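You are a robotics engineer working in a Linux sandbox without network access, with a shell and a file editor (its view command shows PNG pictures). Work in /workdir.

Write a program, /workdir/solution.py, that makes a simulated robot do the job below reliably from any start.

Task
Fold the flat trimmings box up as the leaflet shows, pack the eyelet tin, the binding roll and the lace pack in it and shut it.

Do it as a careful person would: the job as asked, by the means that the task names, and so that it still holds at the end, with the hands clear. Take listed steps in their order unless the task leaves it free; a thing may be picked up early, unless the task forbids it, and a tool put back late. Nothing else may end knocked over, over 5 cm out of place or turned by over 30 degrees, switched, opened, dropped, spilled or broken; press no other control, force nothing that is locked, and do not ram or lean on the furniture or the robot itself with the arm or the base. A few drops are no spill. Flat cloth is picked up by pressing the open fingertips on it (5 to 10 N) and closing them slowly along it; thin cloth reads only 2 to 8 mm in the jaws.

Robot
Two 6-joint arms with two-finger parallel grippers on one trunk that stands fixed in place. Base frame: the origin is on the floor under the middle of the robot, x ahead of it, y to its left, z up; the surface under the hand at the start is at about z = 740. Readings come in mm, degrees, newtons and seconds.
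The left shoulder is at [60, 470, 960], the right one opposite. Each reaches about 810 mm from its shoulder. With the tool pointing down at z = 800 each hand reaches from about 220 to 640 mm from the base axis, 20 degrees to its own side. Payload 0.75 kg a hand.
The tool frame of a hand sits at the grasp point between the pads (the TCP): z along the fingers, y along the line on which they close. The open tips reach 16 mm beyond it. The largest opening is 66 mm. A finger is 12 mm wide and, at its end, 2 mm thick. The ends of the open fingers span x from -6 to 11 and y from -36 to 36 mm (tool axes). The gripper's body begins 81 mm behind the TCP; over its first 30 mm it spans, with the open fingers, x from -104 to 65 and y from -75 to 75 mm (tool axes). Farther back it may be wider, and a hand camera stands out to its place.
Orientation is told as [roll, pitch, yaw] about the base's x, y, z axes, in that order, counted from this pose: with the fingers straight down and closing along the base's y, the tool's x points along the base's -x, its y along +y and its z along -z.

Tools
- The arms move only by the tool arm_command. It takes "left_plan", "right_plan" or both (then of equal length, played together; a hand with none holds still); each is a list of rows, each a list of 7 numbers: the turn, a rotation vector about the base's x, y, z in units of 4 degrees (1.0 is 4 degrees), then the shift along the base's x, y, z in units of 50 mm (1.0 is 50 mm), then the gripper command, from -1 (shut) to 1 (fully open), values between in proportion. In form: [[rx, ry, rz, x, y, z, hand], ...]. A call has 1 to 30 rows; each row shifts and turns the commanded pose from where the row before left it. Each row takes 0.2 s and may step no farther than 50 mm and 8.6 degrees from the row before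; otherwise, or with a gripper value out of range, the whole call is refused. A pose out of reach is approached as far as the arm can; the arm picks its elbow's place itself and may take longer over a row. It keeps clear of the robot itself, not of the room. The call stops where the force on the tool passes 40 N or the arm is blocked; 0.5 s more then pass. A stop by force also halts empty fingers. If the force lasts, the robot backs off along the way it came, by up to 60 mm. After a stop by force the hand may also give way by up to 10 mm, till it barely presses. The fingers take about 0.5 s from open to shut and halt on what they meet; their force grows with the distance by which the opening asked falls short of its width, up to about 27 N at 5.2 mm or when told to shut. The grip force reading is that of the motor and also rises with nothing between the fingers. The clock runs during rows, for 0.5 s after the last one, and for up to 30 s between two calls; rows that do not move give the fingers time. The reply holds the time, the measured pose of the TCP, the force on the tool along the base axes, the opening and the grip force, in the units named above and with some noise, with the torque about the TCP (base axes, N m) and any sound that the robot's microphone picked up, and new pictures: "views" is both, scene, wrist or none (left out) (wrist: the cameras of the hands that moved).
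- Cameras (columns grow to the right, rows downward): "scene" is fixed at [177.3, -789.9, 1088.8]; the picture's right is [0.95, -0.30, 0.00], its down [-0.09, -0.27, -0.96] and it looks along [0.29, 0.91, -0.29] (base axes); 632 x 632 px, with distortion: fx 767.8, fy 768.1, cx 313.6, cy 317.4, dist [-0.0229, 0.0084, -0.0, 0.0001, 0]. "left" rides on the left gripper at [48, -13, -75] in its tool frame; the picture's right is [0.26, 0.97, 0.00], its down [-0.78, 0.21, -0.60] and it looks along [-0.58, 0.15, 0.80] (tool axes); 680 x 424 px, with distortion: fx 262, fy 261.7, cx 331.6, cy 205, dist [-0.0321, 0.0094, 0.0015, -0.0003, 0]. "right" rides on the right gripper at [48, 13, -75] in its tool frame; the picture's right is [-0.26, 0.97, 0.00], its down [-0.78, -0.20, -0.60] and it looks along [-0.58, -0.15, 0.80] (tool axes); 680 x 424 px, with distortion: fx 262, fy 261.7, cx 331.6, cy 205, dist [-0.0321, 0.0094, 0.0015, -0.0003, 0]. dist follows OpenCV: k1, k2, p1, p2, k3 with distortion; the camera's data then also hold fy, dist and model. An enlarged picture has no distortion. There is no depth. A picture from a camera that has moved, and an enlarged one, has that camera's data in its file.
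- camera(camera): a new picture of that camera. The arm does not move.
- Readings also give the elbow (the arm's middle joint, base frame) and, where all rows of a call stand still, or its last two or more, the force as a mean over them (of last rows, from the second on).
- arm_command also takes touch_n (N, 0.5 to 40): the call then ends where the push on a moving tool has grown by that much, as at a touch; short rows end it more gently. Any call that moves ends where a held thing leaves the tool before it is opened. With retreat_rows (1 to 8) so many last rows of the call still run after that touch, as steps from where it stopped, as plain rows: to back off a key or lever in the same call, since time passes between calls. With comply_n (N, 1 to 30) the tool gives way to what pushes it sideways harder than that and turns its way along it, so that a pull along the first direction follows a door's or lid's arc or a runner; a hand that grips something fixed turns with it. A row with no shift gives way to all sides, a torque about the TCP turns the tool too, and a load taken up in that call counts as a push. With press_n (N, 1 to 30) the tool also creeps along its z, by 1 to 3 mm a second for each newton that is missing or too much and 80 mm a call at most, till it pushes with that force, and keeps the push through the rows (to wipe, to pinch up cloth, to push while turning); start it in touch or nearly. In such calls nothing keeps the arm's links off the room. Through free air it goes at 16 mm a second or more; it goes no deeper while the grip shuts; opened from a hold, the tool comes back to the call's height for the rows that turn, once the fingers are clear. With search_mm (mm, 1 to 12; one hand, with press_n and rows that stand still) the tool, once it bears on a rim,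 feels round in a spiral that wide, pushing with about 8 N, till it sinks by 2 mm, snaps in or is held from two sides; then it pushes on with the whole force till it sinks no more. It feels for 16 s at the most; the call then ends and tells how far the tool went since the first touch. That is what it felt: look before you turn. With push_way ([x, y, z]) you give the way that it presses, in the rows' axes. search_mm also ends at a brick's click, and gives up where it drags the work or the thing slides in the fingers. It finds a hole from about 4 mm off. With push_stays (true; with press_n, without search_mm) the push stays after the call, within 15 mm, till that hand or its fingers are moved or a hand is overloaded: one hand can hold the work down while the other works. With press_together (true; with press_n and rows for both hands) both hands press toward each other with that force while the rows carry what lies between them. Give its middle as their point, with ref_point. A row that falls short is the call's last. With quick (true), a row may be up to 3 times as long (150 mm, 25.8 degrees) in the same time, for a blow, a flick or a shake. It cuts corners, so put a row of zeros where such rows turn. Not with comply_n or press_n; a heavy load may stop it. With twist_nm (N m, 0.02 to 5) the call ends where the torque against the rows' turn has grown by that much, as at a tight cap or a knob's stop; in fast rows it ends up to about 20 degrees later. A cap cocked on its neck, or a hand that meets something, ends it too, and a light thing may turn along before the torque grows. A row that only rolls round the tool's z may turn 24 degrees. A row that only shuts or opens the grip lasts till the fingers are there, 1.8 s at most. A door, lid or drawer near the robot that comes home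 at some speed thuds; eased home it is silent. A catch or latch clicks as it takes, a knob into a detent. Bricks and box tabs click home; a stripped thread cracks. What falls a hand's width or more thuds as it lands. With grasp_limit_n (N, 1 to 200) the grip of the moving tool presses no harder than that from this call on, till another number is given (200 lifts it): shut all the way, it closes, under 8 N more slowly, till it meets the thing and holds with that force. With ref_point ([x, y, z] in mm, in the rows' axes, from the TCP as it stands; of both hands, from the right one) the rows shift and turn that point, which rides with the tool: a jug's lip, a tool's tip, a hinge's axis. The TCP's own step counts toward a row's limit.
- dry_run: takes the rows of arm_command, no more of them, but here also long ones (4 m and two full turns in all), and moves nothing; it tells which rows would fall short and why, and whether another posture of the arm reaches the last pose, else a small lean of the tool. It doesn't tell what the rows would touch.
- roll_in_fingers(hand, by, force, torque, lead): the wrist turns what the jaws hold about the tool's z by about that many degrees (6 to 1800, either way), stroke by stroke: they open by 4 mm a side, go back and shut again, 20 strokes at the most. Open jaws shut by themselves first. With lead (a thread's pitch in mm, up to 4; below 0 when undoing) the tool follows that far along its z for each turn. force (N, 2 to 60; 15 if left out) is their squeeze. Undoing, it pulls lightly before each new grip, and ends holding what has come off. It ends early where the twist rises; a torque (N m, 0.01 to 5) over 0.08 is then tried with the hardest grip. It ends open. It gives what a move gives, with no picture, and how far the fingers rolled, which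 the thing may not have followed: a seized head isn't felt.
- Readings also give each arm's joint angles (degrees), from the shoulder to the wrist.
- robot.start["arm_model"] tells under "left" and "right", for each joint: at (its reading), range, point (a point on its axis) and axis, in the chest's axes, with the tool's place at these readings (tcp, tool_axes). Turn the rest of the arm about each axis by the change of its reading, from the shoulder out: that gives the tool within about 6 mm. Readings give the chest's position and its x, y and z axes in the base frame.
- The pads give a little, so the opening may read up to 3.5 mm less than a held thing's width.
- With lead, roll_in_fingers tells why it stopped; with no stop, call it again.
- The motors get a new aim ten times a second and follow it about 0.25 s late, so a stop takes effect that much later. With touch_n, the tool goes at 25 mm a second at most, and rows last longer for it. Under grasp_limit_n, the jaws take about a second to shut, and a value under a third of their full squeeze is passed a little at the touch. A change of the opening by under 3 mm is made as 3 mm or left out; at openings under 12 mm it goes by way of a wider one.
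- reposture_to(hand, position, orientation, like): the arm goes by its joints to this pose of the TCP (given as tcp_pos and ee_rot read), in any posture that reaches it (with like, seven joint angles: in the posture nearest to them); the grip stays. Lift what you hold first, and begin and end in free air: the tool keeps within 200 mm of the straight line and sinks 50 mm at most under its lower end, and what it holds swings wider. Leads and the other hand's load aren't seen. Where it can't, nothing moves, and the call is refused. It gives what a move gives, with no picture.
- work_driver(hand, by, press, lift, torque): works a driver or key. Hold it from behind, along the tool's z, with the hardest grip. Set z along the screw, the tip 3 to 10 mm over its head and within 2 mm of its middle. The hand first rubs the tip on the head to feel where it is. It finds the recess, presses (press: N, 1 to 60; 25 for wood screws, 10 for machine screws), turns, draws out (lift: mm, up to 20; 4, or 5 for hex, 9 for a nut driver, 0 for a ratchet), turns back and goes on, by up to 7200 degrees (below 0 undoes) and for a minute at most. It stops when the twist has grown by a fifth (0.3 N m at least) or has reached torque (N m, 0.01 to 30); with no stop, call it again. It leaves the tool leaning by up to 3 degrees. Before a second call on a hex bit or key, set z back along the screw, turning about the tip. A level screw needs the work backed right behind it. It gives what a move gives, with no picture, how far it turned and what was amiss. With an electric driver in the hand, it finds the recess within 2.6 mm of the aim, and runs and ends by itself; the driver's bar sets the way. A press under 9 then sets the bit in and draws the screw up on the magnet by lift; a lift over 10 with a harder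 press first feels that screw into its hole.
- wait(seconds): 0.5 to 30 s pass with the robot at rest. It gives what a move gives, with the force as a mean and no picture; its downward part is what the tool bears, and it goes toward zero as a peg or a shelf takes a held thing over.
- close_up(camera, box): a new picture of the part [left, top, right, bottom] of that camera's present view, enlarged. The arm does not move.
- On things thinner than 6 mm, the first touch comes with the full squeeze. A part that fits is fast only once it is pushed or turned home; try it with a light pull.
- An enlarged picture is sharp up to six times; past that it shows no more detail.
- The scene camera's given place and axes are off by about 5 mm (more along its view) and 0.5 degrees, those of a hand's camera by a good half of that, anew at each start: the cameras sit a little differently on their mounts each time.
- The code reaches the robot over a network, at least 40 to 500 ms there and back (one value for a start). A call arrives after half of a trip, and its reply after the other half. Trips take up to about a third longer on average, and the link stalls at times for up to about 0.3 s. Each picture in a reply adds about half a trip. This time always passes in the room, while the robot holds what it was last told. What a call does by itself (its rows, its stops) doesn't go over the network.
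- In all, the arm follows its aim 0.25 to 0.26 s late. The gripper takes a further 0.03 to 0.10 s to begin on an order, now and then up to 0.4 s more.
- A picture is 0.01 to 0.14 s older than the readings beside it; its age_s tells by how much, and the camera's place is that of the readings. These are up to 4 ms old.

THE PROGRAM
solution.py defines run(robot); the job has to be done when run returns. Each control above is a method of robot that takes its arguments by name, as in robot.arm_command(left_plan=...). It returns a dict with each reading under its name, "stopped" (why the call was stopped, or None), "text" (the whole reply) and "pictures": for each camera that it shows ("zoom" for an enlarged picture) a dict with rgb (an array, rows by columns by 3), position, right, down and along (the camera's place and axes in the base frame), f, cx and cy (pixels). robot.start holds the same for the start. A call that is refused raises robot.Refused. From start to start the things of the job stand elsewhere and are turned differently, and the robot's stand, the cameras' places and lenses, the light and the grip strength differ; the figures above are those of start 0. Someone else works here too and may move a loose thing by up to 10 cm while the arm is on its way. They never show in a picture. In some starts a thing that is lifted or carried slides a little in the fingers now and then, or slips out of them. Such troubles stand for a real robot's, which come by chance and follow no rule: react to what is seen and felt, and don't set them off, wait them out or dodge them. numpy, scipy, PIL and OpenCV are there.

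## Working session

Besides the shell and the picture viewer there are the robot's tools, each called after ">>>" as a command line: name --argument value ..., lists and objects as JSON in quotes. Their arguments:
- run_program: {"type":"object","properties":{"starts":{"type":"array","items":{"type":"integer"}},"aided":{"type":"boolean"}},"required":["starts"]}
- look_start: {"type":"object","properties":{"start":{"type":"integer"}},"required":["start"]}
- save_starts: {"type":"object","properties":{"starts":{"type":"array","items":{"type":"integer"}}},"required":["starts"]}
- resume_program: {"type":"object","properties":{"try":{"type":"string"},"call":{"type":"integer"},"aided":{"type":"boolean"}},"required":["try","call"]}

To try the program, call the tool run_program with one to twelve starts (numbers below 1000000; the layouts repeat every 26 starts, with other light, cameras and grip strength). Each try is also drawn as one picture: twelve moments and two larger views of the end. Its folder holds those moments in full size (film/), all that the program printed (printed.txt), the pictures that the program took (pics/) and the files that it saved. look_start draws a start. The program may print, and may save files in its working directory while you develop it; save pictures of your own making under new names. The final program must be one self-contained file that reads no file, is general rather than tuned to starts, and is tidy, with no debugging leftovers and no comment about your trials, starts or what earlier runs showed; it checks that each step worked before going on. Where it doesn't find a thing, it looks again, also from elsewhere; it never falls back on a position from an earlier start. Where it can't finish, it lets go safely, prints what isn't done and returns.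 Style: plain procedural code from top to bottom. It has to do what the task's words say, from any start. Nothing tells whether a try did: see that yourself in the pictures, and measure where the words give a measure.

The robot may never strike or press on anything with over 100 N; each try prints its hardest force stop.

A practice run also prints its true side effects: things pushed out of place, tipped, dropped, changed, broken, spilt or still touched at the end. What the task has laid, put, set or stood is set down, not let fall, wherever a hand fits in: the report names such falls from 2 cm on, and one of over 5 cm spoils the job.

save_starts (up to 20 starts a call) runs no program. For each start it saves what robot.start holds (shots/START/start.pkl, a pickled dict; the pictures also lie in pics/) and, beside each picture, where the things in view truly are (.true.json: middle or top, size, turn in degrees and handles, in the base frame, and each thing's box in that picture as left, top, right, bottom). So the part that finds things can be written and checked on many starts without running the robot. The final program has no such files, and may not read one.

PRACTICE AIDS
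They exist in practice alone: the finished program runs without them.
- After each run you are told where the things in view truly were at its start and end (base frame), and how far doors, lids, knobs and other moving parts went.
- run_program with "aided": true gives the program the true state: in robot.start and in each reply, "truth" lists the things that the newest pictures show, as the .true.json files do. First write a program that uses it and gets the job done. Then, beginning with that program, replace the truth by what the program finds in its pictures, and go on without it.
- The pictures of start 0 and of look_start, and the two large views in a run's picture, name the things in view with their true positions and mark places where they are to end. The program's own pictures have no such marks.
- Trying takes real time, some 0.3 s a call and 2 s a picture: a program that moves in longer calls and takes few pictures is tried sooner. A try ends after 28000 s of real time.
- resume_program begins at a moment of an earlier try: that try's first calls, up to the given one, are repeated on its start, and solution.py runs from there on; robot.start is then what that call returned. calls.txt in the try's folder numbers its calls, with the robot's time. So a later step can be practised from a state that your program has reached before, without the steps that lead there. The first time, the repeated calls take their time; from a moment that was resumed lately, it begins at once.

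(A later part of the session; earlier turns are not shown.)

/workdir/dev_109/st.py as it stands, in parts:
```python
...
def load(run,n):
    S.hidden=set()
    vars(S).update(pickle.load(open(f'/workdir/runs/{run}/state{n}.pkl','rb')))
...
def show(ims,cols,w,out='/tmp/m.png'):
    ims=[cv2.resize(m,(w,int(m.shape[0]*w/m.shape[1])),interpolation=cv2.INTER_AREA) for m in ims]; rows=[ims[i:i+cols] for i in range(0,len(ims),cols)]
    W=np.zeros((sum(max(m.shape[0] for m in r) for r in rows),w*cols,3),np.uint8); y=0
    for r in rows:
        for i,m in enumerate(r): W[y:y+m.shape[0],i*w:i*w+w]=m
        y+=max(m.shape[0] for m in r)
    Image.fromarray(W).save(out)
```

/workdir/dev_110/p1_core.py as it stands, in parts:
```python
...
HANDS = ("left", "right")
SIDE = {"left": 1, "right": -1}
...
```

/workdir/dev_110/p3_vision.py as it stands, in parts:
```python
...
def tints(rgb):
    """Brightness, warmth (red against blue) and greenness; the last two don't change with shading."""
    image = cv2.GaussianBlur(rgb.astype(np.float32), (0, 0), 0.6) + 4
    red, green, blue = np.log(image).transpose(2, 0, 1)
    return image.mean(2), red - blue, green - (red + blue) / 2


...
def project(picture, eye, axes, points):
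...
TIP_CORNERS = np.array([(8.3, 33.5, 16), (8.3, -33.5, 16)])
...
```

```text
truly, parts that move: flat trimmings box inner wall turns from 90 (shut) to 0 (open) degrees: 0 at the start, 0 to 0 on the way, 0 at the end; flat trimmings box wall top turns from 90 (shut) to 0 (open) degrees: -0 at the start, -0 to -0 on the way, -0 at the end; flat trimmings box right front ear turns from 90 (shut) to 0 (open) degrees: -0 at the start, -0 to -0 on the way, -0 at the end; flat trimmings box front wall turns from 90 (shut) to 0 (open) degrees: -0 at the start, -0 to -0 on the way, -0 at the end; flat trimmings box right lid wing turns from 90 (shut) to 0 (open) degrees: 0 at the start, 0 to 0 on the way, 0 at the end; flat trimmings box right back ear turns from 90 (shut) to 0 (open) degrees: 0 at the start, 0 to 0 on the way, 0 at the end; flat trimmings box right side turns from 90 (shut) to 0 (open) degrees: 0 at the start, 0 to 0 on the way, 0 at the end; flat trimmings box left front ear turns from 90 (shut) to 0 (open) degrees: -0 at the start, -0 to -0 on the way, -0 at the end
Traceback (most recent call last):
  File "solution.py", line 2084, in run
    step()
    ~~~~^^
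  File "solution.py", line 2062, in find_everything
    views = find_blank()
  File "solution.py", line 1012, in find_blank
    corners = {h: find_tip_corners(h, views) for h in HANDS}
                  ~~~~~~~~~~~~~~~~^^^^^^^^^^
  File "solution.py", line 886, in find_tip_corners
    corners.append(near[(near @ (past - here)).argmax()])
                        ~~~~~~~~~~~~~~~~~~~~~~~~~~~~~^^
ValueError: attempt to get argmax of an empty sequence

start 119: the program ran to its end; ended at 1660 s after 937 calls; force stops 0; side effects: none; picture: runs/110_start119/film.png
truly, at the start (base frame, mm): flat trimmings box middle [474.0, -16.0, 741.0], turned -10.0 degrees; eyelet tin middle [379.0, 342.0, 748.0], turned -113.0 degrees; flat trimmings box inside top [475.0, -15.0, 743.0], turned -10.0 degrees; binding roll middle [629.0, 287.0, 748.0], turned 77.0 degrees; lace pack middle [426.0, -299.0, 748.0], turned 54.0 degrees; flat trimmings box left front ear middle [348.0, -89.0, 741.0], turned to -0.0 degrees (shut 90.0, open 0.0); flat trimmings box wall top middle [455.0, -130.0, 741.0], turned to -0.0 degrees (shut 90.0, open 0.0); flat trimmings box inner wall middle [451.0, -154.0, 741.0], turned to 0.0 degrees (shut 90.0, open 0.0); flat trimmings box left side middle [363.0, 2.0, 741.0], turned to 0.0 degrees (shut 90.0, open 0.0); flat trimmings box front wall middle [459.0, -106.0, 741.0], turned to -0.0 degrees (shut 90.0, open 0.0); flat trimmings box left lid wing middle [402.0, 177.0, 741.0], turned to 0.0 degrees (shut 90.0, open 0.0); flat trimmings box left back ear middle [378.0, 91.0, 741.0], turned to 0.0 degrees (shut 90.0, open 0.0); flat trimmings box lid middle [504.0, 158.0, 741.0], turned to 0.0 degrees (shut 90.0,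 open 0.0); flat trimmings box back wall middle [489.0, 73.0, 741.0], turned to -0.0 degrees (shut 90.0, open 0.0); flat trimmings box right front ear middle [570.0, -127.0, 741.0], turned to -0.0 degrees (shut 90.0, open 0.0); flat trimmings box lid flap middle [517.0, 238.0, 741.0], turned to 0.0 degrees (shut 90.0, open 0.0)
truly, at the end (base frame, mm): flat trimmings box middle [422.0, -36.0, 741.0], turned 32.0 degrees; flat trimmings box inside top [421.0, -35.0, 743.0], turned 32.0 degrees; binding roll middle [381.0, -32.0, 751.0], turned 94.0 degrees; flat trimmings box left front ear middle [401.0, -126.0, 763.0], turned to 89.5 degrees (shut 90.0, open 0.0); flat trimmings box wall top middle [456.0, -93.0, 785.0], turned to 84.5 degrees (shut 90.0, open 0.0); flat trimmings box front wall middle [458.0, -95.0, 763.0], turned to 89.3 degrees (shut 90.0, open 0.0); flat trimmings box back wall middle [385.0, 23.0, 763.0], turned to 87.2 degrees (shut 90.0, open 0.0); flat trimmings box inner wall middle [454.0, -89.0, 764.0], turned to 94.5 degrees (shut 90.0, open 0.0); flat trimmings box lid flap middle [452.0, -85.0, 763.0], turned to 85.1 degrees (shut 90.0, open 0.0); flat trimmings box left side middle [344.0, -84.0, 763.0], turned to 89.6 degrees (shut 90.0, open 0.0); flat trimmings box left lid wing middle [347.0, -77.0, 767.0], turned to 98.3 degrees (shut 90.0, open 0.0); flat trimmings box lid middle [418.0, -30.0, 783.0], turned to 94.5 degrees (shut 90.0, open 0.0); flat trimmings box right side middle [500.0, 12.0, 763.0], turned to 90.0 degrees (shut 90.0, open 0.0)
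truly, parts that move: flat trimmings box left front ear turns from 90 (shut) to 0 (open) degrees: -0 at the start, -34.2 to 149.6 on the way, 89.5 at the end; flat trimmings box wall top turns from 90 (shut) to 0 (open) degrees: -0 at the start, -0 to 97.6 on the way, 84.5 at the end; flat trimmings box inner wall turns from 90 (shut) to 0 (open) degrees: 0 at the start, -6.8 to 108.9 on the way, 94.5 at the end; flat trimmings box left side turns from 90 (shut) to 0 (open) degrees: 0 at the start, 0 to 148 on the way, 89.6 at the end; flat trimmings box front wall turns from 90 (shut) to 0 (open) degrees: -0 at the start, -1 to 91.1 on the way, 89.3 at the end; flat trimmings box left lid wing turns from 90 (shut) to 0 (open) degrees: 0 at the start, 0 to 170.6 on the way, 98.3 at the end; flat trimmings box left back ear turns from 90 (shut) to 0 (open) degrees: 0 at the start, -34.1 to 152.7 on the way, 89.3 at the end; flat trimmings box lid turns from 90 (shut) to 0 (open) degrees: 0 at the start, -0.3 to 94.6 on the way, 94.5 at the end
fold the far side up: could not move the box
The box is folded, packed and shut.
```

```bash
cd /workdir/dev; cat p3_vision.py
```

```text
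# ---------------------------------------------------------------- pictures

def picture_axes(picture):
    return np.array([picture["right"], picture["down"], picture["along"]], float)


def tints(rgb):
    """Brightness, warmth (red against blue) and greenness; the last two don't change with shading."""
    image = cv2.GaussianBlur(rgb.astype(np.float32), (0, 0), 0.6) + 4
    red, green, blue = np.log(image).transpose(2, 0, 1)
    return image.mean(2), red - blue, green - (red + blue) / 2


def learn_camera(camera, picture):
    """Notes a camera's lens, its mount and its colour cast, which the pale table shows."""
    light, warmth, green = tints(picture["rgb"])
    bright = light > 0.7 * np.percentile(light, 95)
    pale = bright & (abs(warmth - np.percentile(warmth[bright], 20)) < 0.06)
    lens = SimpleNamespace(picture=picture, light=np.median(light[pale]), warmth=np.median(warmth[pale]), green=np.median(green[pale]))
    if camera in HANDS:
        tcp, R = forward(camera, read_joints(camera))
        lens.offset, lens.axes = (picture["position"] - tcp) @ R, picture_axes(picture) @ R
    S.lens[camera] = lens


def camera_pose(view, est):
    error = est[view.camera + " camera"]
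    if view.camera == "scene":
        return view.picture["position"] + error[:3], picture_axes(view.picture) @ turn(*error[3:])
    tcp, R = forward(view.camera, view.joints + est[view.camera + " joints"])
    lens = S.lens[view.camera]
    return tcp + R @ (lens.offset + error[:3]), lens.axes @ turn(*error[3:]) @ R.T


def project(picture, eye, axes, points):
    q = (points - eye) @ axes.T
    x, y = q[..., 0] / np.maximum(q[..., 2], 1), q[..., 1] / np.maximum(q[..., 2], 1)
    if picture.get("dist") is not None:
        k1, k2, p1, p2 = picture["dist"][:4]
        r = np.minimum(x * x + y * y, 4)
        k = 1 + k1 * r + k2 * r * r
        x, y = x * k + 2 * p1 * x * y + p2 * (r + 2 * x * x), y * k + p1 * (r + 2 * y * y) + 2 * p2 * x * y
    return np.stack([picture["f"] * x + picture["cx"], picture.get("fy", picture["f"]) * y + picture["cy"]], -1)


def sample(image, xy, outside=0):
    xy = np.clip(xy, -9, 9999).astype(np.float32)
    return cv2.remap(image, xy[..., 0], xy[..., 1], cv2.INTER_LINEAR, borderValue=outside)


def disc(size):
    return cv2.getStructuringElement(cv2.MORPH_ELLIPSE, (int(size) // 2 * 2 + 1,) * 2)


def study(camera, picture):
    """A picture with its maps: card, dark cut edges, and what hides the card (the robot and the things)."""
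    lens = S.lens[camera]
    view = SimpleNamespace(camera=camera, picture=picture)
    if camera in HANDS:
        R = picture_axes(picture).T @ lens.axes
        view.joints = inverse(camera, picture["position"] - R @ lens.offset, R)
    view.scale = picture["f"] / norm(picture["position"] - at(0, 0))
    light, warmth, green = tints(picture["rgb"])
    view.light, view.warmth, view.green = light / lens.light, warmth - lens.warmth, green - lens.green
    foreign = (view.green > 0.24) | (view.green < -0.06) | (view.warmth < -0.25)
    dark = (view.light < 0.45) & (cv2.blur(view.warmth, (3, 3)) < 0.22)
    blocked = cv2.morphologyEx((dark | foreign).astype(np.uint8), cv2.MORPH_OPEN, disc(max(4, 4 * view.scale)))
    view.blocked = cv2.dilate(blocked, disc(5)).astype(np.float32)
    view.card = np.clip((view.warmth - 0.05) / 0.3, 0, 1) * (1 - view.blocked)
    ridges = cv2.morphologyEx(np.log(light), cv2.MORPH_BLACKHAT, disc(max(5, 6 * view.scale)))
    view.cuts = np.clip(cv2.GaussianBlur(ridges, (0, 0), max(0.5, 0.8 * view.scale)) / 0.4, 0, None) * (1 - view.blocked)
    view.vote = cv2.resize(2 * view.card - 1 + view.blocked, None, fx=0.5, fy=0.5, interpolation=cv2.INTER_AREA)
    return view


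def full_view(camera):
    return study(camera, call("camera", camera=camera)["pictures"][camera])


def close_view(camera, points, margin=25):
    """An enlarged picture of the part of a camera's view that holds the points."""
    lens = S.lens[camera].picture
    eye, axes = camera_pose(SimpleNamespace(camera=camera, picture=lens, joints=camera in HANDS and read_joints(camera)), S.est)
    xy = project(lens, eye, axes, points)
    pad, size = margin * lens["f"] / norm(points.mean(0) - eye), np.array(lens["rgb"].shape[1::-1])
    low, high = np.clip(xy.min(0) - pad, 0, size - 60), np.clip(xy.max(0) + pad, 60, size)
    return study(camera, call("close_up", camera=camera, box=[int(x) for x in (*low, *high)])["pictures"]["zoom"])


# ---------------------------------------------------------------- fitting the box to pictures

def outward_normals(outline):
    along = np.roll(outline, -1, 0) - outline
    return along[:, ::-1] * [1, -1] / norm(along, axis=1)[:, None]


def rim_samples():
    """Points along the panels' edges, with their panel, their outward normal and whether they lie on a hinge."""
    rows = []
    for index, (name, panel) in enumerate(PANELS.items()):
        for a, b, n in zip(panel.outline, np.roll(panel.outline, -1, 0), outward_normals(panel.outline)):
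            count = int(norm(b - a) / 4)
            for p in a + (b - a) * (np.arange(count)[:, None] + 0.5) / max(count, 1):
                joined = [other for other, x in PANELS.items()
                          if cv2.pointPolygonTest(x.outline.astype(np.float32), tuple(p + 0.6 * n), False) > 0]
                on_tab = name == "inner wall" and p[1] < -159 and 29 < abs(p[0]) < 71
                if joined in ([], [panel.parent]) and not on_tab:
                    rows.append((*p, CARD / 2, *n, 0, index, bool(joined)))
    rows = np.array(rows)
    return SimpleNamespace(point=rows[:, :3], normal=rows[:, 3:6], panel=rows[:, 6].astype(int), hinge=rows[:, 7] > 0)


RIM = rim_samples()
BOUNDS = [(n := outward_normals(panel.outline), (n * panel.outline).sum(1)) for panel in PANELS.values()]


def stacked(est):
    return [np.array(x) for x in zip(*frames(est).values())]


def first_card(placed, eye, points):
    """The part of the way from the eye to each point at which its ray first meets a panel."""
    nearest = np.full(len(points), np.inf)
    for R, t, (normals, limits) in zip(*placed, BOUNDS):
        start, rays = (eye - t) @ R, (points - eye) @ R
        part = (CARD / 2 - start[2]) / (rays[:, 2] + 1e-9)
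        inside = ((start[:2] + part[:, None] * rays[:, :2]) @ normals.T < limits).all(1) & (part > 0)
        nearest = np.where(inside, np.minimum(nearest, part), nearest)
    return nearest


def expected_edges(view, est, names=PANELS):
    """The cut edges and the stretches of outline that a view should show."""
    placed, (eye, axes) = stacked(est), camera_pose(view, est)
    chosen = np.flatnonzero(np.array([name in names and name not in S.hidden for name in PANELS])[RIM.panel])
    R, hinge = placed[0][RIM.panel[chosen]], RIM.hinge[chosen]
    p = np.einsum("nij,nj->ni", R, RIM.point[chosen]) + placed[1][RIM.panel[chosen]]
    normal, face, distance = np.einsum("nij,nj->ni", R, RIM.normal[chosen]), R[:, :, 2], norm(p - eye, axis=1)
    ray, tangent = (p - eye) / distance[:, None], np.cross(normal, face)
    across = np.cross(ray, tangent)
    slant = norm(across, axis=1)
    across /= slant[:, None] + 1e-9
    half = CARD / 2 * np.where(hinge, 1, abs((face * across).sum(1)))[:, None]
    cover = first_card(placed, eye, np.r_[p, p + (half + 2) * across, p - (half + 2) * across]).reshape(3, -1)
    shown = (cover[0] > 1 - 4 / distance) & (slant > 0.4) & ((p - eye) @ axes[2] > 0.45 * distance)
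    facing = np.where(hinge, 0, -(ray * normal).sum(1))
    outline = shown & (facing < 0.35)
    kinds = ((0, shown & (facing >= 0.35)), (1, outline & np.isinf(cover[1])), (-1, outline & np.isinf(cover[2])))
    i = np.concatenate([np.flatnonzero(mask) for _, mask in kinds])
    side = np.concatenate([np.full(mask.sum(), s) for s, mask in kinds])[:, None]
    offset, out = side * half[i] * across[i], np.where(side < 0, -1, 1) * across[i]
    xy, beside, ahead = project(view.picture, eye, axes, p[i] + offset + np.array([0 * out, out, tangent[i]]))
    seen = (sample(view.blocked, xy[None], 1)[0] < 0.01) if len(i) else np.zeros(0, bool)
    return SimpleNamespace(sample=chosen[i][seen], cut=side[seen, 0] == 0, offset=offset[seen], xy=xy[seen],
                           across=(beside - xy)[seen], along=(ahead - xy)[seen])


def responses(view, edges, offsets):
    """How much each edge shows at these distances from where it is expected."""
    line = edges.xy[:, None] + offsets[:, None] * edges.across[:, None]
    step = edges.across[:, None] * max(1.2 / view.scale, offsets[1] - offsets[0])
    total = 0
    for shift in (-2, 0, 2):
        xy = line + shift * edges.along[:, None]
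        drop = (sample(view.card, xy - step) - sample(view.card, xy + step)) * (sample(view.blocked, xy + step, 1) < 0.01)
        total = total + np.where(edges.cut[:, None], sample(view.cuts, xy), drop) / 3
    return total


def match_edges(view, est, reach, names=PANELS):
    """Pairs the expected edges with the strongest ones found within reach of them."""
    edges = expected_edges(view, est, names)
    if not len(edges.xy):
        return None
    offsets = np.linspace(-reach - 1, reach + 1, 61)
    strength = responses(view, edges, offsets)
    peak = offsets[(np.minimum(strength, 1 + strength / 10) * np.exp(-0.5 * (offsets / reach) ** 2)).argmax(1)]
    near = strength * (abs(offsets - peak[:, None]) < max(2, 2 / view.scale, reach / 12))
    weight = np.maximum(near - near.max(1, keepdims=True) / 2, 0) + 1e-9
    edges.miss = weight @ offsets / weight.sum(1)
    edges.found = near.max(1) > 0.33
    edges.target = edges.xy + edges.miss[:, None] * edges.across
    square = edges.along[:, ::-1] * [1, -1]
    edges.gauge = square / (square * edges.across).sum(1)[:, None]
    return edges


def misses(views, matches, est):
    R, t = stacked(est)
    points = np.einsum("nij,nj->ni", R[RIM.panel], RIM.point) + t[RIM.panel]
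    return np.concatenate([((project(view.picture, *camera_pose(view, est), points[e.sample] + e.offset) - e.target) * e.gauge).sum(1)[e.found]
                           for view, e in zip(views, matches) if e] + [np.zeros(0)])


def refine(views, est, spread, reaches, more=lambda est: np.zeros(0)):
    """Moves the estimates named in spread, which tells how far each may be off, till the edges fit and more is small."""
    prior = np.concatenate([est[key] for key in spread])
    sigma = np.concatenate([np.broadcast_to(s, est[key].shape) for key, s in spread.items()]).astype(float)
    cuts = np.cumsum([len(est[key]) for key in spread])[:-1]

    def unpack(x):
        return {**est, **dict(zip(spread, np.split(x, cuts)))}

    def residuals(x):
        return np.r_[more(unpack(x)), misses(views, matches, unpack(x))]

    x, sure = prior.copy(), len(more(est))
    for reach in reaches:
        matches = [match_edges(view, unpack(x), reach) for view in views]
        miss = residuals(x)
        slopes = np.array([(residuals(x + d) - miss) / 0.05 for d in 0.05 * np.eye(len(x))]).T
        width, step = max(0.7, reach / 5), np.zeros(len(x))
        for _ in range(6):
            weight = 1 / (1 + ((miss + slopes @ step) / width) ** 2) / (3 * width) ** 2
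            weight[:sure] = 1
            step = -np.linalg.solve(slopes.T * weight @ slopes + np.diag(sigma**-2), slopes.T @ (weight * miss) + (x - prior) / sigma**2)
        x = x + step
    return unpack(x)


def agreement(views, est, names=PANELS):
    """The share of the named panels' expected edges that show where they should, and how many are expected."""
    good = [e.found & (abs(e.miss) < 1.8) for view in views if (e := match_edges(view, est, 3, names))]
    good = np.concatenate(good + [np.zeros(0)])
    return good.sum() / (len(good) + 3), len(good)


def overlap(views, est):
    """The area of card, less that of anything else, under the box as estimated."""
    placed, total = frames(est), 0
    corners = [np.c_[np.tile(panel.outline, (2, 1)), np.repeat([0, CARD], len(panel.outline))] @ placed[name][0].T + placed[name][1]
               for name, panel in PANELS.items()]
    for view in views:
        mask = np.zeros(view.vote.shape, np.uint8)
        xy = np.clip(project(view.picture, *camera_pose(view, est), np.concatenate(corners)), -3000, 3000)
        for polygon in np.split(((xy - 0.5) * 8).astype(np.int32), np.cumsum([len(c) for c in corners])[:-1]):
            cv2.fillConvexPoly(mask, cv2.convexHull(polygon), 1, shift=4)
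        total += view.vote[mask > 0].sum() * (2 / view.scale) ** 2
    return total


def beyond(name):
    """A panel and all that hang on it."""
    return [name] + [x for child in FOLDS if PANELS[child].parent == name for x in beyond(child)]


def likeliest(views, trials, name):
    """That one of the trial estimates whose named panel, with all that hang on it, the pictures show best."""
    def likeness(trial):
        total = overlap(views, trial) / 25
        for view in views:
            edges = expected_edges(view, trial, beyond(name))
            if len(edges.xy):
                total += (np.minimum(responses(view, edges, np.array([-1.0, 0, 1])).max(1), 0.8) - 0.3).sum()
        return total

    return max(trials, key=likeness)


def folded(est, angles):
    return {**est, **{name: np.array([float(a)]) for name, a in angles.items()}}


def slide_box(views, est, steps=(32, 16, 8, 4)):
    """Shifts and turns the estimated box onto the card in the pictures."""
    best = overlap(views, est)
    for step in steps:
        for _ in range(8):
            trials = [{**est, "box": est["box"] + step * np.array(d)}
                      for d in ((1, 0, 0), (-1, 0, 0), (0, 1, 0), (0, -1, 0), (0, 0, 0.35), (0, 0, -0.35))]
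            scores = [overlap(views, trial) for trial in trials]
            if max(scores) <= best:
                break
            best, est = max(scores), trials[int(np.argmax(scores))]
    return est


def table_map(view, layer, x, y, z=TABLE, outside=0):
    """A layer of a view as it lies on a level grid."""
    grid = np.stack(np.broadcast_arrays(x[None, :], y[:, None], z), -1)
    eye, axes = camera_pose(view, S.est)
    return np.where((grid - eye) @ axes[2] > 0.45 * norm(grid - eye, axis=2),
                    sample(layer, project(view.picture, eye, axes, grid), outside), outside).astype(np.float32)


def search_blank(views):
    """Where on the table the flat blank matches the card in the pictures best."""
    cell, size = 6, 50
    x, y = np.arange(-150, 950, cell), np.arange(-700, 700, cell)
    votes = sum(table_map(view, 2 * view.card - 1 + view.blocked, x, y) * (3 if view.camera == "scene" else 1) for view in views)
    best = (-np.inf,)
    for yaw in range(-180, 180, 4):
        stamp = np.zeros((2 * size + 1,) * 2, np.float32)
        for panel in PANELS.values():
            cv2.fillConvexPoly(stamp, np.round(panel.outline @ rz(yaw)[:2, :2].T / cell + size).astype(np.int32), 1)
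        _, score, _, (i, j) = cv2.minMaxLoc(cv2.matchTemplate(votes, stamp / stamp.sum(), cv2.TM_CCORR))
        best = max(best, (score, x[i + size], y[j + size], yaw))
    return np.array(best[1:], float)


TIP_CORNERS = np.array([(8.3, 33.5, 16), (8.3, -33.5, 16)])


def own_picture(h, est, points):
    """Where points of a hand show in its own camera."""
    lens, error = S.lens[h], est[h + " camera"]
    return project(lens.picture, lens.offset + error[:3], lens.axes @ turn(*error[3:]), points)


def find_tip_corners(h, views):
    """The pixels of the open fingertips' corners, which stay dark in all of a hand's pictures."""
    light = np.percentile([view.light for view in views if view.camera == h], 75, axis=0).astype(np.float32)
    dark = (np.argwhere(cv2.resize(light, None, fx=4, fy=4, interpolation=cv2.INTER_CUBIC) < 0.4)[:, ::-1] - 1.5) / 4
    corners = []
    for corner in TIP_CORNERS:
        here, past = own_picture(h, S.est, np.array([corner, corner + [1, -np.sign(corner[1]), 0]]))
        near = dark[norm(dark - here, axis=1) < 35]
        corners.append(near[(near @ (past - here)).argmax()])
    return np.array(corners)


CALIBRATION = {**{h + " joints": 3 for h in HANDS}, **{h + " camera": [3, 3, 3, 0.35, 0.35, 0.35] for h in HANDS},
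               "scene camera": [6, 6, 6, 0.5, 0.5, 0.5], "box": 50}


def fit_box(views, est, folds, guesses=()):
    """Fits the box's place and its free folds; the named folds may stand at any angle, or as in one of the guesses."""
    if guesses:
        est = likeliest(views, [est] + [folded(est, guess) for guess in guesses], "floor")
    for rough in (True, False):
        for name in folds:
            angles = range(-48 if "ear" in name else 0, 115, 8 if rough else 4)
            est = likeliest(views, [est] + [folded(est, {name: a}) for a in angles], name)
        if rough:
            est = slide_box(views, est)
        spread = {name: 8 if name in folds else 4 for name in FOLDS if name not in S.fixed}
        est = refine(views, est, {"box": [10, 10, 4], **spread}, (10, 6, 4) if rough else (4, 3, 3))
    return est
```

```bash
cd /workdir/runs; head -50 110_start119/log.txt | cut -c1-200; echo ...; grep -B8 -A22 "was missed" 110_start115/log.txt | cut -c1-170; ls 110_start112/pics | tr '\n' ' '
```

```text
45 blank agree 0.89 [474.2 -12. -9.3]
45 left joints:[-0.4 0.4 -0.4 2. 1.1 0.2] right joints:[0.1 -0.2 0.1 0.8 -0.6 2.7] left camera:[-1.6 1.1 -3. 0.3 -0. 0. ] right camera:[0.2 -1.7 0.9 -0.1 0.2 -0.1] scene camera:[-4.3 -6.3 2.3 -0.2 0.1
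45 table 314.0 (-476.0 384.0) eyelet tin:[376.8 348.3 106.7] binding roll:[628.4 291.8 58.1] lace pack:[427.2 -296.8 53.8]
45 == fold the far side up
48 == put the lace pack aside
48 aside lace pack [427.2 -296.6 53.8] [420 -305 0] 11.1
48 grasp lace pack (0 1 143.8 90) 3.0
50 hover lace pack [427.2 -296.6 53.8] [427.4 -296.8 54.5] None
58 took lace pack 26.9 [-0.5 -0.2 -0.9]
66 set lace pack 26.9 [0.3 0.1 -0.9] [0. 0. 0.]
74 see agree 0.95 [474.1 -11.8 -9.3]
74 == move the box
107 see agree 0.93 [440.9 -15.8 3.3]
107 == move the box
128 see agree 0.91 [422. -17.8 9.2]
128 == move the box
146 see agree 0.92 [418.3 -17.5 12. ]
146 == move the box
162 see agree 0.92 [413.3 -16.7 14.3]
162 TROUBLE could not move the box
165 see agree 0.92 [413.3 -16.7 14.3]
165 == fold the far side up
168 == move the box
183 see agree 0.91 [411.3 -18.4 16.2]
183 == move the box
202 see agree 0.93 [405.9 -16.5 19.1]
202 == move the box
215 see agree 0.92 [403.3 -21. 21.3]
215 choose ((left 1 25 1)) 4.2
222 lift left 25 1 table 0.8 level 1.0 edge -0.2 behind 12.0
223 gap -4.1 0.0
228 see agree 0.91 [400.7 -20.5 21.5]
228 == fold the far side up
228 choose ((left 1 25 1)) 3.1
235 lift left 25 1 table 0.6 level 1.3 edge -0.1 behind 11.7
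236 gap 0.7 4.8
241 see agree 0.87 [397.3 -20.9 22.3] fs=16
241 == fold the far side up
241 choose ((1 35 -1) (-10 -45 90)) 2.2
241 hold_for (1 35 -1) (-10 -45 90)
271 bent far side 4.7 15.2 154.5
280 see agree 0.85 [399.5 -17.3 23.2] fs=93 fbe=-41 ffe=-40
280 == fold the near side up
283 == move the box
283 choose (R) 3.2
296 see agree 0.84 [451.7 -54.4 20.1] fs=89
296 choose ((right -1 30 -1)) 5.7
305 lift right 30 -1 table 0.2 level 1.1 edge 0.7 behind 9.8
306 gap 2.6 7.6
311 see agree 0.81 [452.2 -54.6 20.1] ns=17
...
644 see agree 0.77 [421.3 24.8 -210.2] bw=19 fl=55
644 == raise the back wall
656 see agree 0.79 [422.3 26.5 -210.3] bw=36 nbe=90
659 == pack the eyelet tin
659 grasp eyelet tin (30 1 94.7 79.7) 3.0
659 grasp eyelet tin (30 1 94.7 79.7) 3.0
661 hover eyelet tin [344.4 290.9 153.8] [345.1 290.4 80. ] None
668 took eyelet tin 29.9 [0. -0.3 0.6]
668 TROUBLE the eyelet tin was missed
674 see agree 0.79 [422.2 26.3 -210.2]
677 == pack the eyelet tin
677 grasp eyelet tin (38 1 94.8 94.8) 3.0
677 grasp eyelet tin (38 1 94.8 94.8) 3.0
679 hover eyelet tin [301.3 241.2 -175.6] [302.3 240.3 159.1] None
680 STOP None (left hand out of reach, approached as far as the arm can: row 1 (row 1: the arm would meet the robot's body; short by 4.0 mm and 0.0 degrees))
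680 TROUBLE left hand out of reach, approached as far as the arm can: row 1 (row 1: the arm would meet the robot's body; short by 4.0 mm and 0.0 degrees)
687 see agree 0.78 [422.3 26.5 -210.2]
690 == pack the eyelet tin
690 choose (20 -1 139.8 79.8) 2.5
690 grasp eyelet tin (20 -1 139.8 79.8) 2.5
690 choose (20 -1 139.8 79.8) 2.5
690 grasp eyelet tin (20 -1 139.8 79.8) 2.5
692 hover eyelet tin [301.5 241.5 176.9] [301.8 239.4 -169.8] None
698 took eyelet tin 49.9 [-0.4 0.9 -1. ]
709 set eyelet tin 49.9 [1. -0.9 1.2] [0. 0. 0.]
715 see agree 0.78 [422.1 26.6 -210.2]
715 == pack the binding roll
715 grasp binding roll (0 1 9.8 9.8) 3.0
715 grasp binding roll (0 1 9.8 9.8) 3.0
717 hover binding roll [579.2 338. 120.7] [578.8 337.4 -159.8] None
723 took binding roll 49.9 [-0.6 -1.1 -0.8]
000_left.json 000_left.png 000_right.json 000_right.png 000_scene.json 000_scene.png 006_left.json 006_left.png 007_right.json 007_right.png 009_scene.json 009_scene.png 011_left.json 011_left.png 014_left.json 014_left.png 018_left.json 018_left.png 021_left.json 021_left.png 025_left.json 025_left.png 028_left.json 028_left.png 031_left.json 031_left.png 034_left.json 034_left.png 038_right.json 038_right.png 041_right.json 041_right.png 045_right.json 045_right.png 048_right.json 048_right.png 052_right.json 052_right.png 055_right.json 055_right.png 058_right.json 058_right.png 
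```

```bash
cd /workdir/dev; sed -n 1,59p p4_look.py; python3 - <<'E'
exec(open('st.py').read())
import glob
P='/workdir/runs/110_start112/pics/'
ims=[np.array(Image.open(P+f).convert('RGB')) for f in ('000_left.png','000_right.png','000_scene.png','006_left.png','007_right.png','014_left.png','038_right.png','045_right.png','055_right.png')]
show(ims,3,560)
for f in ('000_left.png','000_right.png','000_scene.png'):
    rgb=np.array(Image.open(P+f).convert('RGB'))
    light, warmth, green = tints(rgb)
    bright = light > 0.7 * np.percentile(light, 95)
    pale = bright & (abs(warmth - np.percentile(warmth[bright], 20)) < 0.06)
    print(f,np.median(light[pale]),np.median(warmth[pale]),np.median(green[pale]),pale.mean())
E
```

```text
# ---------------------------------------------------------------- the table and the things

PACK, TIN, ROLL = "lace pack", "eyelet tin", "binding roll"
THING_HEIGHT = 17
WIDTH = {TIN: 51, ROLL: 50, PACK: 28}
PACK_LENGTH = 90
COLOURED_AREA = {PACK: 2400, TIN: 1650, ROLL: 1900}


def find_table(views):
    """The x of the table's front edge and the y of its right and left ends: sharp steps, beside which the views disagree."""
    x, y = np.arange(140, 640, 2.0), np.arange(-680, 680, 2.0)
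    maps = np.ma.masked_invalid([[table_map(view, layer, x, y, outside=np.nan) for layer in (np.log(view.light), 2 * view.warmth)]
                                 for view in views])

    def edginess(maps):
        def usual(values):
            return np.ma.median(np.ma.median(abs(values).sum(1), axis=0), axis=0).filled(0)

        discord = ndimage.maximum_filter1d(np.minimum(usual(maps - np.ma.median(maps, axis=0)), 0.3), 13)
        return np.pad(usual(maps[..., 4:] - maps[..., :-4]), 2) * discord

    front = x[np.argmax(edginess(maps[:, :, abs(y) < 330][:, :, ::4]) * (x > 170) * (x < 400))]
    ends = edginess(maps[..., x > front][..., ::4].swapaxes(2, 3))
    return front, y[np.argmax(ends * (y < -260))], y[np.argmax(ends * (y > 260))]


def coloured(view, name):
    if name == PACK:
        return (view.warmth > 0.7) & (view.green > 0.26)
    if name == ROLL:
        return (view.warmth > 0.35) & (view.green < -0.16)
    return (view.warmth < -0.3) & (view.light > 0.3)


def sight(view, name, base=0, least=0.75):
    """Where a thing that stands at this height over the table shows in a view: x, y and the turn of its long axis."""
    cell = 1.5
    x, y = np.arange(S.front - 8, 800, cell), np.arange(S.ends[0] - 8, S.ends[1] + 8, cell)
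    layer, footprint = coloured(view, name).astype(np.float32), True
    for z in [THING_HEIGHT] if name == TIN else [0, THING_HEIGHT]:
        patch = cv2.morphologyEx((table_map(view, layer, x, y, TABLE + base + z) > 0.5).astype(np.uint8), cv2.MORPH_CLOSE, disc(7))
        outlines = cv2.findContours(patch, cv2.RETR_EXTERNAL, cv2.CHAIN_APPROX_SIMPLE)[0]
        if not outlines:
            return None
        footprint = footprint & cv2.fillConvexPoly(0 * patch, cv2.convexHull(max(outlines, key=cv2.contourArea)), 1)
    points = np.argwhere(footprint)[:, ::-1] * cell + [x[0], y[0]]
    S.ratio = len(points) * cell**2 / COLOURED_AREA[name]  #dev
    if not least < len(points) * cell**2 / COLOURED_AREA[name] < 1.35:
        return None
    return np.r_[points.mean(0), azimuth(np.linalg.eigh(np.cov(points.T))[1][:, 1])]


def locate(views, name, **options):
    """The sighting of a thing that agrees best with the others, or None."""
    sightings = [found for view in views if (found := sight(view, name, **options)) is not None]
    return min(sightings, key=lambda a: sum(norm(a[:2] - b[:2]) for b in sightings), default=None)


000_left.png 169.96582 0.15431261 0.0729475 0.27335252497225304
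000_right.png 143.88652 0.18419361 0.05735016 0.2988380965593785
000_scene.png 150.11841 0.13139343 0.0392828 0.3857229410350905
```

View /tmp/m.png

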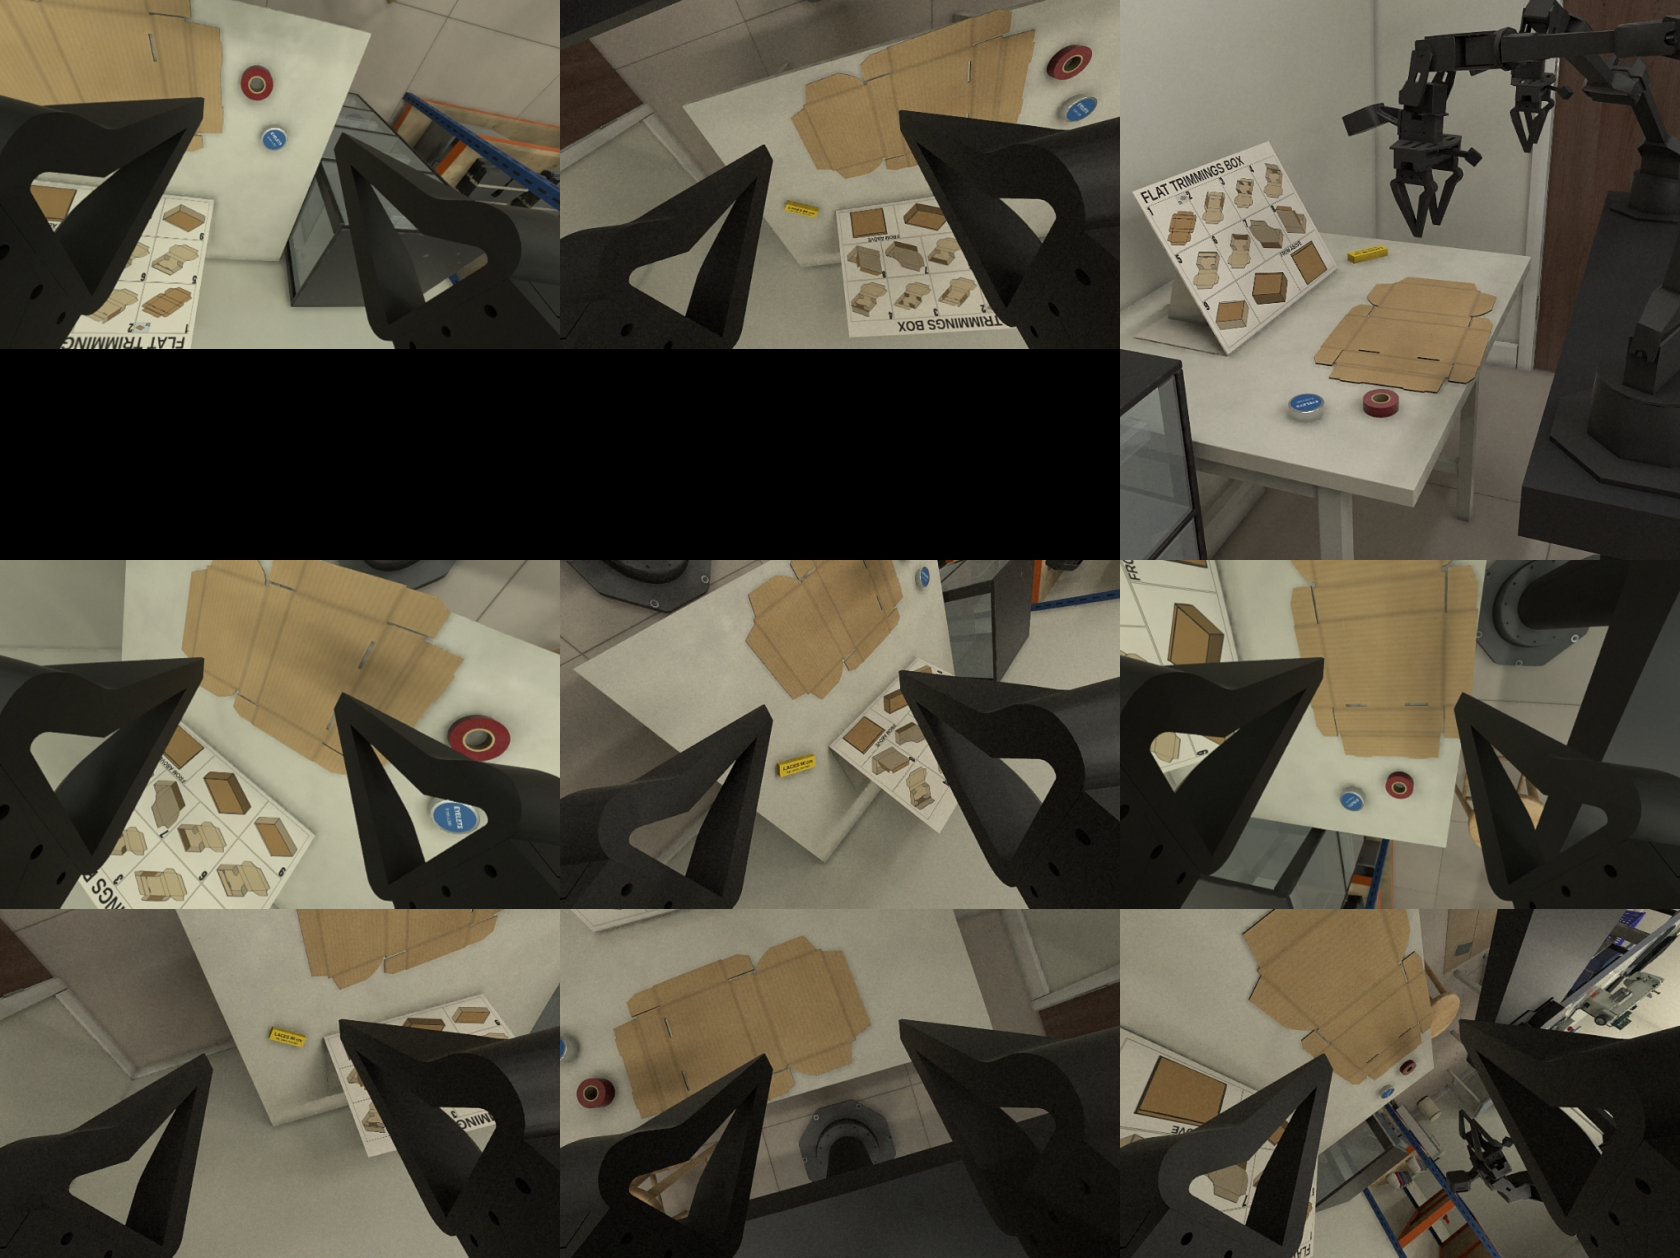

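```bash
cd /workdir/dev; cat > tipc.py <<'E'
exec(open('st.py').read())
import glob,json,os
def maps(run,h):
    P=f'/workdir/runs/{run}/pics/'
    fs=sorted(glob.glob(P+f'*_{h}.png'))
    rgb=np.array(Image.open(fs[0]).convert('RGB'))
    light, warmth, green = tints(rgb)
    bright = light > 0.7 * np.percentile(light, 95)
    pale = bright & (abs(warmth - np.percentile(warmth[bright], 20)) < 0.06)
    L=np.median(light[pale])
    fs=[f for f in fs[1:] if int(os.path.basename(f)[:3])<66][:9]
    return [tints(np.array(Image.open(f).convert('RGB')))[0]/L for f in fs], json.load(open(fs[0][:-3]+'json'))
def expected(h,meta):
    s=SIDE[h]
    axes=np.array([[0.26*s,0.97,0],[-0.78,0.21*s,-0.6],[-0.58,0.15*s,0.8]]); u,_,v=np.linalg.svd(axes); axes=u@v
    pic=dict(f=meta.get('f',meta.get('fx')),fy=meta['fy'],cx=meta['cx'],cy=meta['cy'],dist=meta['dist'])
    return [project(pic,np.array([48,-13*s,-75.]),axes,np.array([c,c+[1,-np.sign(c[1]),0]])) for c in TIP_CORNERS]
E
python3 - <<'E'
exec(open('tipc.py').read())
tiles=[]
for run in ('110_start112','110_start18','110_start119'):
  for h in HANDS:
    M,meta=maps(run,h); light=np.percentile(M,75,axis=0)
    for here,past in expected(h,meta):
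        x,y=here.round().astype(int); t=light[y-40:y+40,x-40:x+40]
        im=cv2.applyColorMap((np.clip(t/1.2,0,1)*255).astype(np.uint8),cv2.COLORMAP_JET)[...,::-1].copy()
        im=cv2.resize(im,None,fx=4,fy=4,interpolation=cv2.INTER_NEAREST); cv2.circle(im,(160,160),3,(255,255,255),-1); tiles.append(im)
        near=light[y-25:y+25,x-25:x+25]; print(run,h,here.round(),np.percentile(near,[2,10,50,80]).round(2))
show(tiles,4,320)
E
```

```text
110_start112 left [420. 170.] [0.2 0.2 0.8 0.8]
110_start112 left [248. 127.] [0.2 0.2 0.8 0.8]
110_start112 right [415. 127.] [0.3 0.3 1.1 1.1]
110_start112 right [243. 170.] [0.3 0.3 1.1 1.1]
110_start18 left [420. 170.] [0.2 0.2 1.  1. ]
110_start18 left [248. 127.] [0.3 0.3 0.8 0.9]
110_start18 right [415. 127.] [0.3 0.3 0.9 0.9]
110_start18 right [243. 170.] [0.3 0.3 0.9 1. ]
110_start119 left [420. 170.] [0.2 0.2 0.9 0.9]
110_start119 left [248. 127.] [0.3 0.3 0.8 0.9]
110_start119 right [415. 127.] [0.3 0.3 0.9 0.9]
110_start119 right [243. 170.] [0.3 0.3 1.1 1.1]
```

View /tmp/m.png

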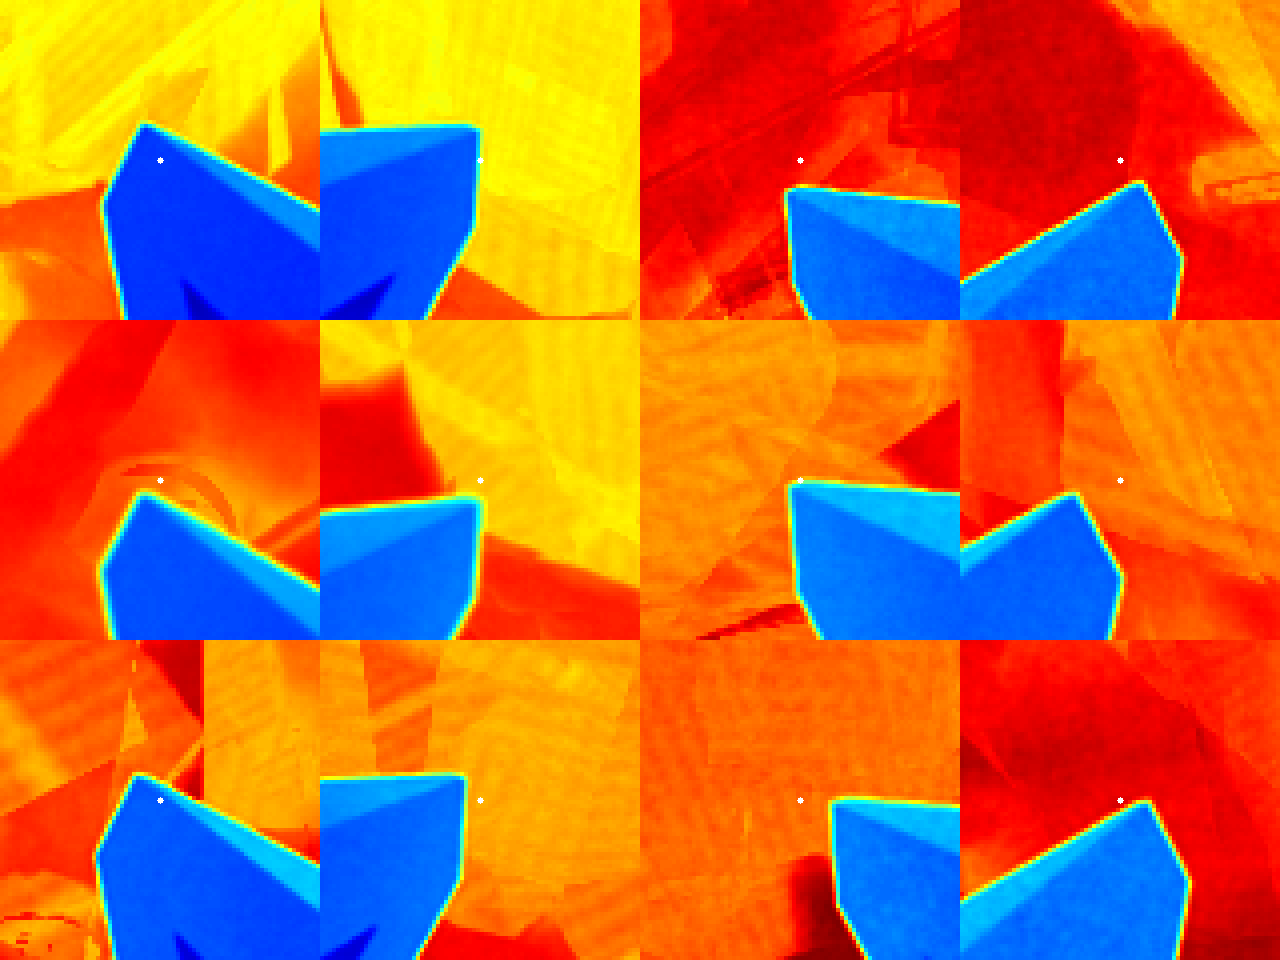

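>>> save_starts --starts '[112]'

```text
shots/112: start.pkl, pics/000_scene.true.json, pics/000_right.true.json, pics/000_left.true.json
```

```bash
cd /workdir/dev; sed -n 1,200p p1_core.py; cat ../runs/110_start112/calls.txt | head -12; cat ../runs/110_start112/log.txt
```

```text
"""Folds the flat trimmings box, packs the tin, the roll and the lace pack in it and shuts it.

Lengths are in mm, angles in degrees, forces in N. The box frame has its origin on the table under the
middle of the floor panel, u across the box (away from the robot), v toward the lid and z up.
"""
import pickle, time, traceback  #dev
import contextlib
from types import SimpleNamespace

import cv2
import numpy as np
from numpy.linalg import norm
from scipy import ndimage
from scipy.spatial import KDTree
from scipy.spatial.transform import Rotation

S = SimpleNamespace()  # all that is known about the robot and the work


class Trouble(Exception):
    """A step can't go on as planned."""


# ---------------------------------------------------------------- geometry

UP = np.array([0.0, 0.0, 1.0])
ZERO = np.zeros(3)


def sin(a):
    return np.sin(np.radians(a))


def cos(a):
    return np.cos(np.radians(a))


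def unit(v):
    return np.asarray(v, float) / norm(v)


def azimuth(d):
    return np.degrees(np.arctan2(d[1], d[0]))


def wrap(a):
    return (a + 180) % 360 - 180


def turn(x, y, z):
    """Rotation matrix of a rotation vector."""
    return cv2.Rodrigues(np.radians([x, y, z]))[0]


def turn_between(A, B):
    """Rotation vector that takes orientation A to B."""
    return np.degrees(cv2.Rodrigues(B @ A.T)[0][:, 0])


def rx(a):
    return turn(a, 0, 0)


def ry(a):
    return turn(0, a, 0)


def rz(a):
    return turn(0, 0, a)


def swing(e, a):
    """The level direction e raised by the angle a."""
    return cos(a) * e + sin(a) * UP


def keyframe(table, k):
    """Row k of a table, interpolated between whole numbers."""
    return [np.interp(k, range(len(table)), column) for column in zip(*table)]


# ---------------------------------------------------------------- the arms

HANDS = ("left", "right")
SIDE = {"left": 1, "right": -1}
OTHER = {"left": "right", "right": "left"}
DOWNWARD = np.diag([-1.0, 1.0, -1.0])  # tool axes at orientation [0, 0, 0]
FLANGE = np.array([[0, 0, 1.0], [0, 1, 0], [-1, 0, 0]])
TIP = np.array([2.5, 0, 16])  # between the fingertips, in the tool frame
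UPPER_ARM = np.array([59.55, 0, 300])
FOREARM, WRIST = 300.0, 199.7
LOWEST = np.array([-170, -100, 0, -175, 8, -174.0])
HIGHEST = np.array([170, 69, 175, 175, 125, 174.0])
SERVO = np.radians([55, 250, 250, 40, 90, 40.0])  # joint stiffness, N m a degree


def shoulder(h):
    return np.array([60, 470 * SIDE[h], 960.0])


def forward(h, q):
    """TCP and tool axes at the joint angles q."""
    base = rz(q[0])
    fore = base @ ry(q[1] + q[2] - 90)
    R = fore @ rx(q[3]) @ ry(q[4]) @ rx(q[5]) @ FLANGE
    return shoulder(h) + base @ ry(q[1]) @ UPPER_ARM + FOREARM * fore[:, 0] + WRIST * R[:, 2], R


def inverse(h, tcp, R):
    """Joint angles of a TCP pose; out of reach, the shoulder joint comes out past its end."""
    w = tcp - WRIST * R[:, 2] - shoulder(h)
    upper, d = norm(UPPER_ARM), min(norm(w), 605)
    rise = np.degrees(np.arcsin(w[2] / norm(w)))
    at_shoulder = np.degrees(np.arccos((upper**2 + d**2 - FOREARM**2) / (2 * upper * d)))
    at_wrist = np.degrees(np.arccos((FOREARM**2 + d**2 - upper**2) / (2 * FOREARM * d)))
    q2 = azimuth(UPPER_ARM[::2]) - rise - at_shoulder
    M = (rz(azimuth(w)) @ ry(at_wrist - rise)).T @ R @ FLANGE.T
    return np.array([azimuth(w), q2 + (norm(w) - d) * 9, at_wrist - rise + 90 - q2, azimuth([-M[2, 0], M[1, 0]]),
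                     np.degrees(np.arccos(np.clip(M[0, 0], -1, 1))), azimuth([M[0, 2], M[0, 1]])])


def read_joints(h):
    R = Rotation.from_euler("xyz", S.reply[h + "_ee_rot"], degrees=True).as_matrix() @ DOWNWARD
    return inverse(h, np.array(S.reply[h + "_tcp_pos"]), R)


def opening(h):
    return S.reply[h + "_finger_gap"]


def tip_at(h, q):
    """True place of the fingertips and the tool axes when the joints read q."""
    tcp, R = forward(h, q + S.est[h + " joints"])
    return tcp + R @ TIP, R


def joints_for(h, p, R):
    """What the joints read when the fingertips truly are at p."""
    return inverse(h, p - R @ TIP, R) - S.est[h + " joints"]


def pose(h):
    return tip_at(h, read_joints(h))


def finger(h, e):
    """Inner edge of the fingertip on the side of e."""
    p, R = pose(h)
    return p + R[:, 1] * np.sign(R[:, 1] @ e) * opening(h) / 2


def between(c, R, e, gap):
    """Where the middle of the tips is when the fingertip on the side of e is at c."""
    return c - R[:, 1] * np.sign(R[:, 1] @ e) * gap / 2


def statics(h, q):
    """Lever arms of a force at the tip, and how far weight and friction leave each joint off its command."""
    base = rz(q[0])
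    fore = base @ ry(q[1] + q[2] - 90)
    tcp, R = forward(h, q)
    top = shoulder(h)
    elbow = top + base @ ry(q[1]) @ UPPER_ARM
    wrist = elbow + FOREARM * fore[:, 0]
    axes = np.array([UP, base[:, 1], base[:, 1], fore[:, 0], (fore @ rx(q[3]))[:, 1], R[:, 2]])
    points = np.array([top + base @ ry(q[1]) @ [20, 0, 210], elbow + 170 * fore[:, 0],
                       wrist + R @ [-10, 0, 80], tcp + R @ TIP])
    levers = np.cross(axes, points[:, None] - np.array([top, top, elbow, wrist, wrist, wrist])) / 1000
    weight = -9.81 * (levers[:3, :, 2] * [[0, 0.8, 0, 0, 0, 0], [0, 0.6, 0.6, 0, 0, 0], [1] * 6]).sum(0)
    sag = weight * [0, 0.125, 0.125, 0.6, 0.45, 1.0]
    return levers[3], sag, np.array([0.1, 0.15 + 0.083 * abs(weight[1]), 0.43, 0.17, 0.2, 0.15])


def softness(h):
    """How far the tip gives for each newton, as a matrix."""
    levers = statics(h, read_joints(h))[0]
    return 1000 * levers.T @ np.diag(np.radians(1 / SERVO)) @ levers


def grip(e, lean, t, along=0, flip=1):
    """Tool axes that close along e, the body leaning toward e by lean and toward t by along.

    The camera is on the side of t unless flip is -1."""
    z = -(cos(along) * swing(e, 90 - lean) + sin(along) * t)
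    y = swing(e, -lean)
    y = y * np.sign(np.cross(y, z) @ t) * flip
    return np.array([np.cross(y, z), y, z]).T


def reaching(h, p, roll=0):
    """Tool axes that point down at p, leaning toward the shoulder as far as the reach asks for."""
    d = p - shoulder(h)
    return rz(azimuth(d)) @ ry(-np.clip((norm(d[:2]) - 430) / 6.5, 0, 45)) @ rz(roll) @ DOWNWARD


def corner_rise(R):
    """How far the lowest corner of a shut fingertip lies under the middle of its end."""
    return 6 * abs(R[2, 0]) + 2 * abs(R[2, 1])


1 1.1 s reposture_to
2 2.2 s reposture_to
3 5.6 s arm_command
4 9.7 s arm_command
5 10.2 s camera
6 10.9 s camera
7 11.5 s camera
8 15.1 s arm_command
9 15.5 s camera
10 20.7 s arm_command
11 21.1 s camera
12 28.3 s arm_commandcat: ../runs/110_start112/log.txt: No such file or directory
```

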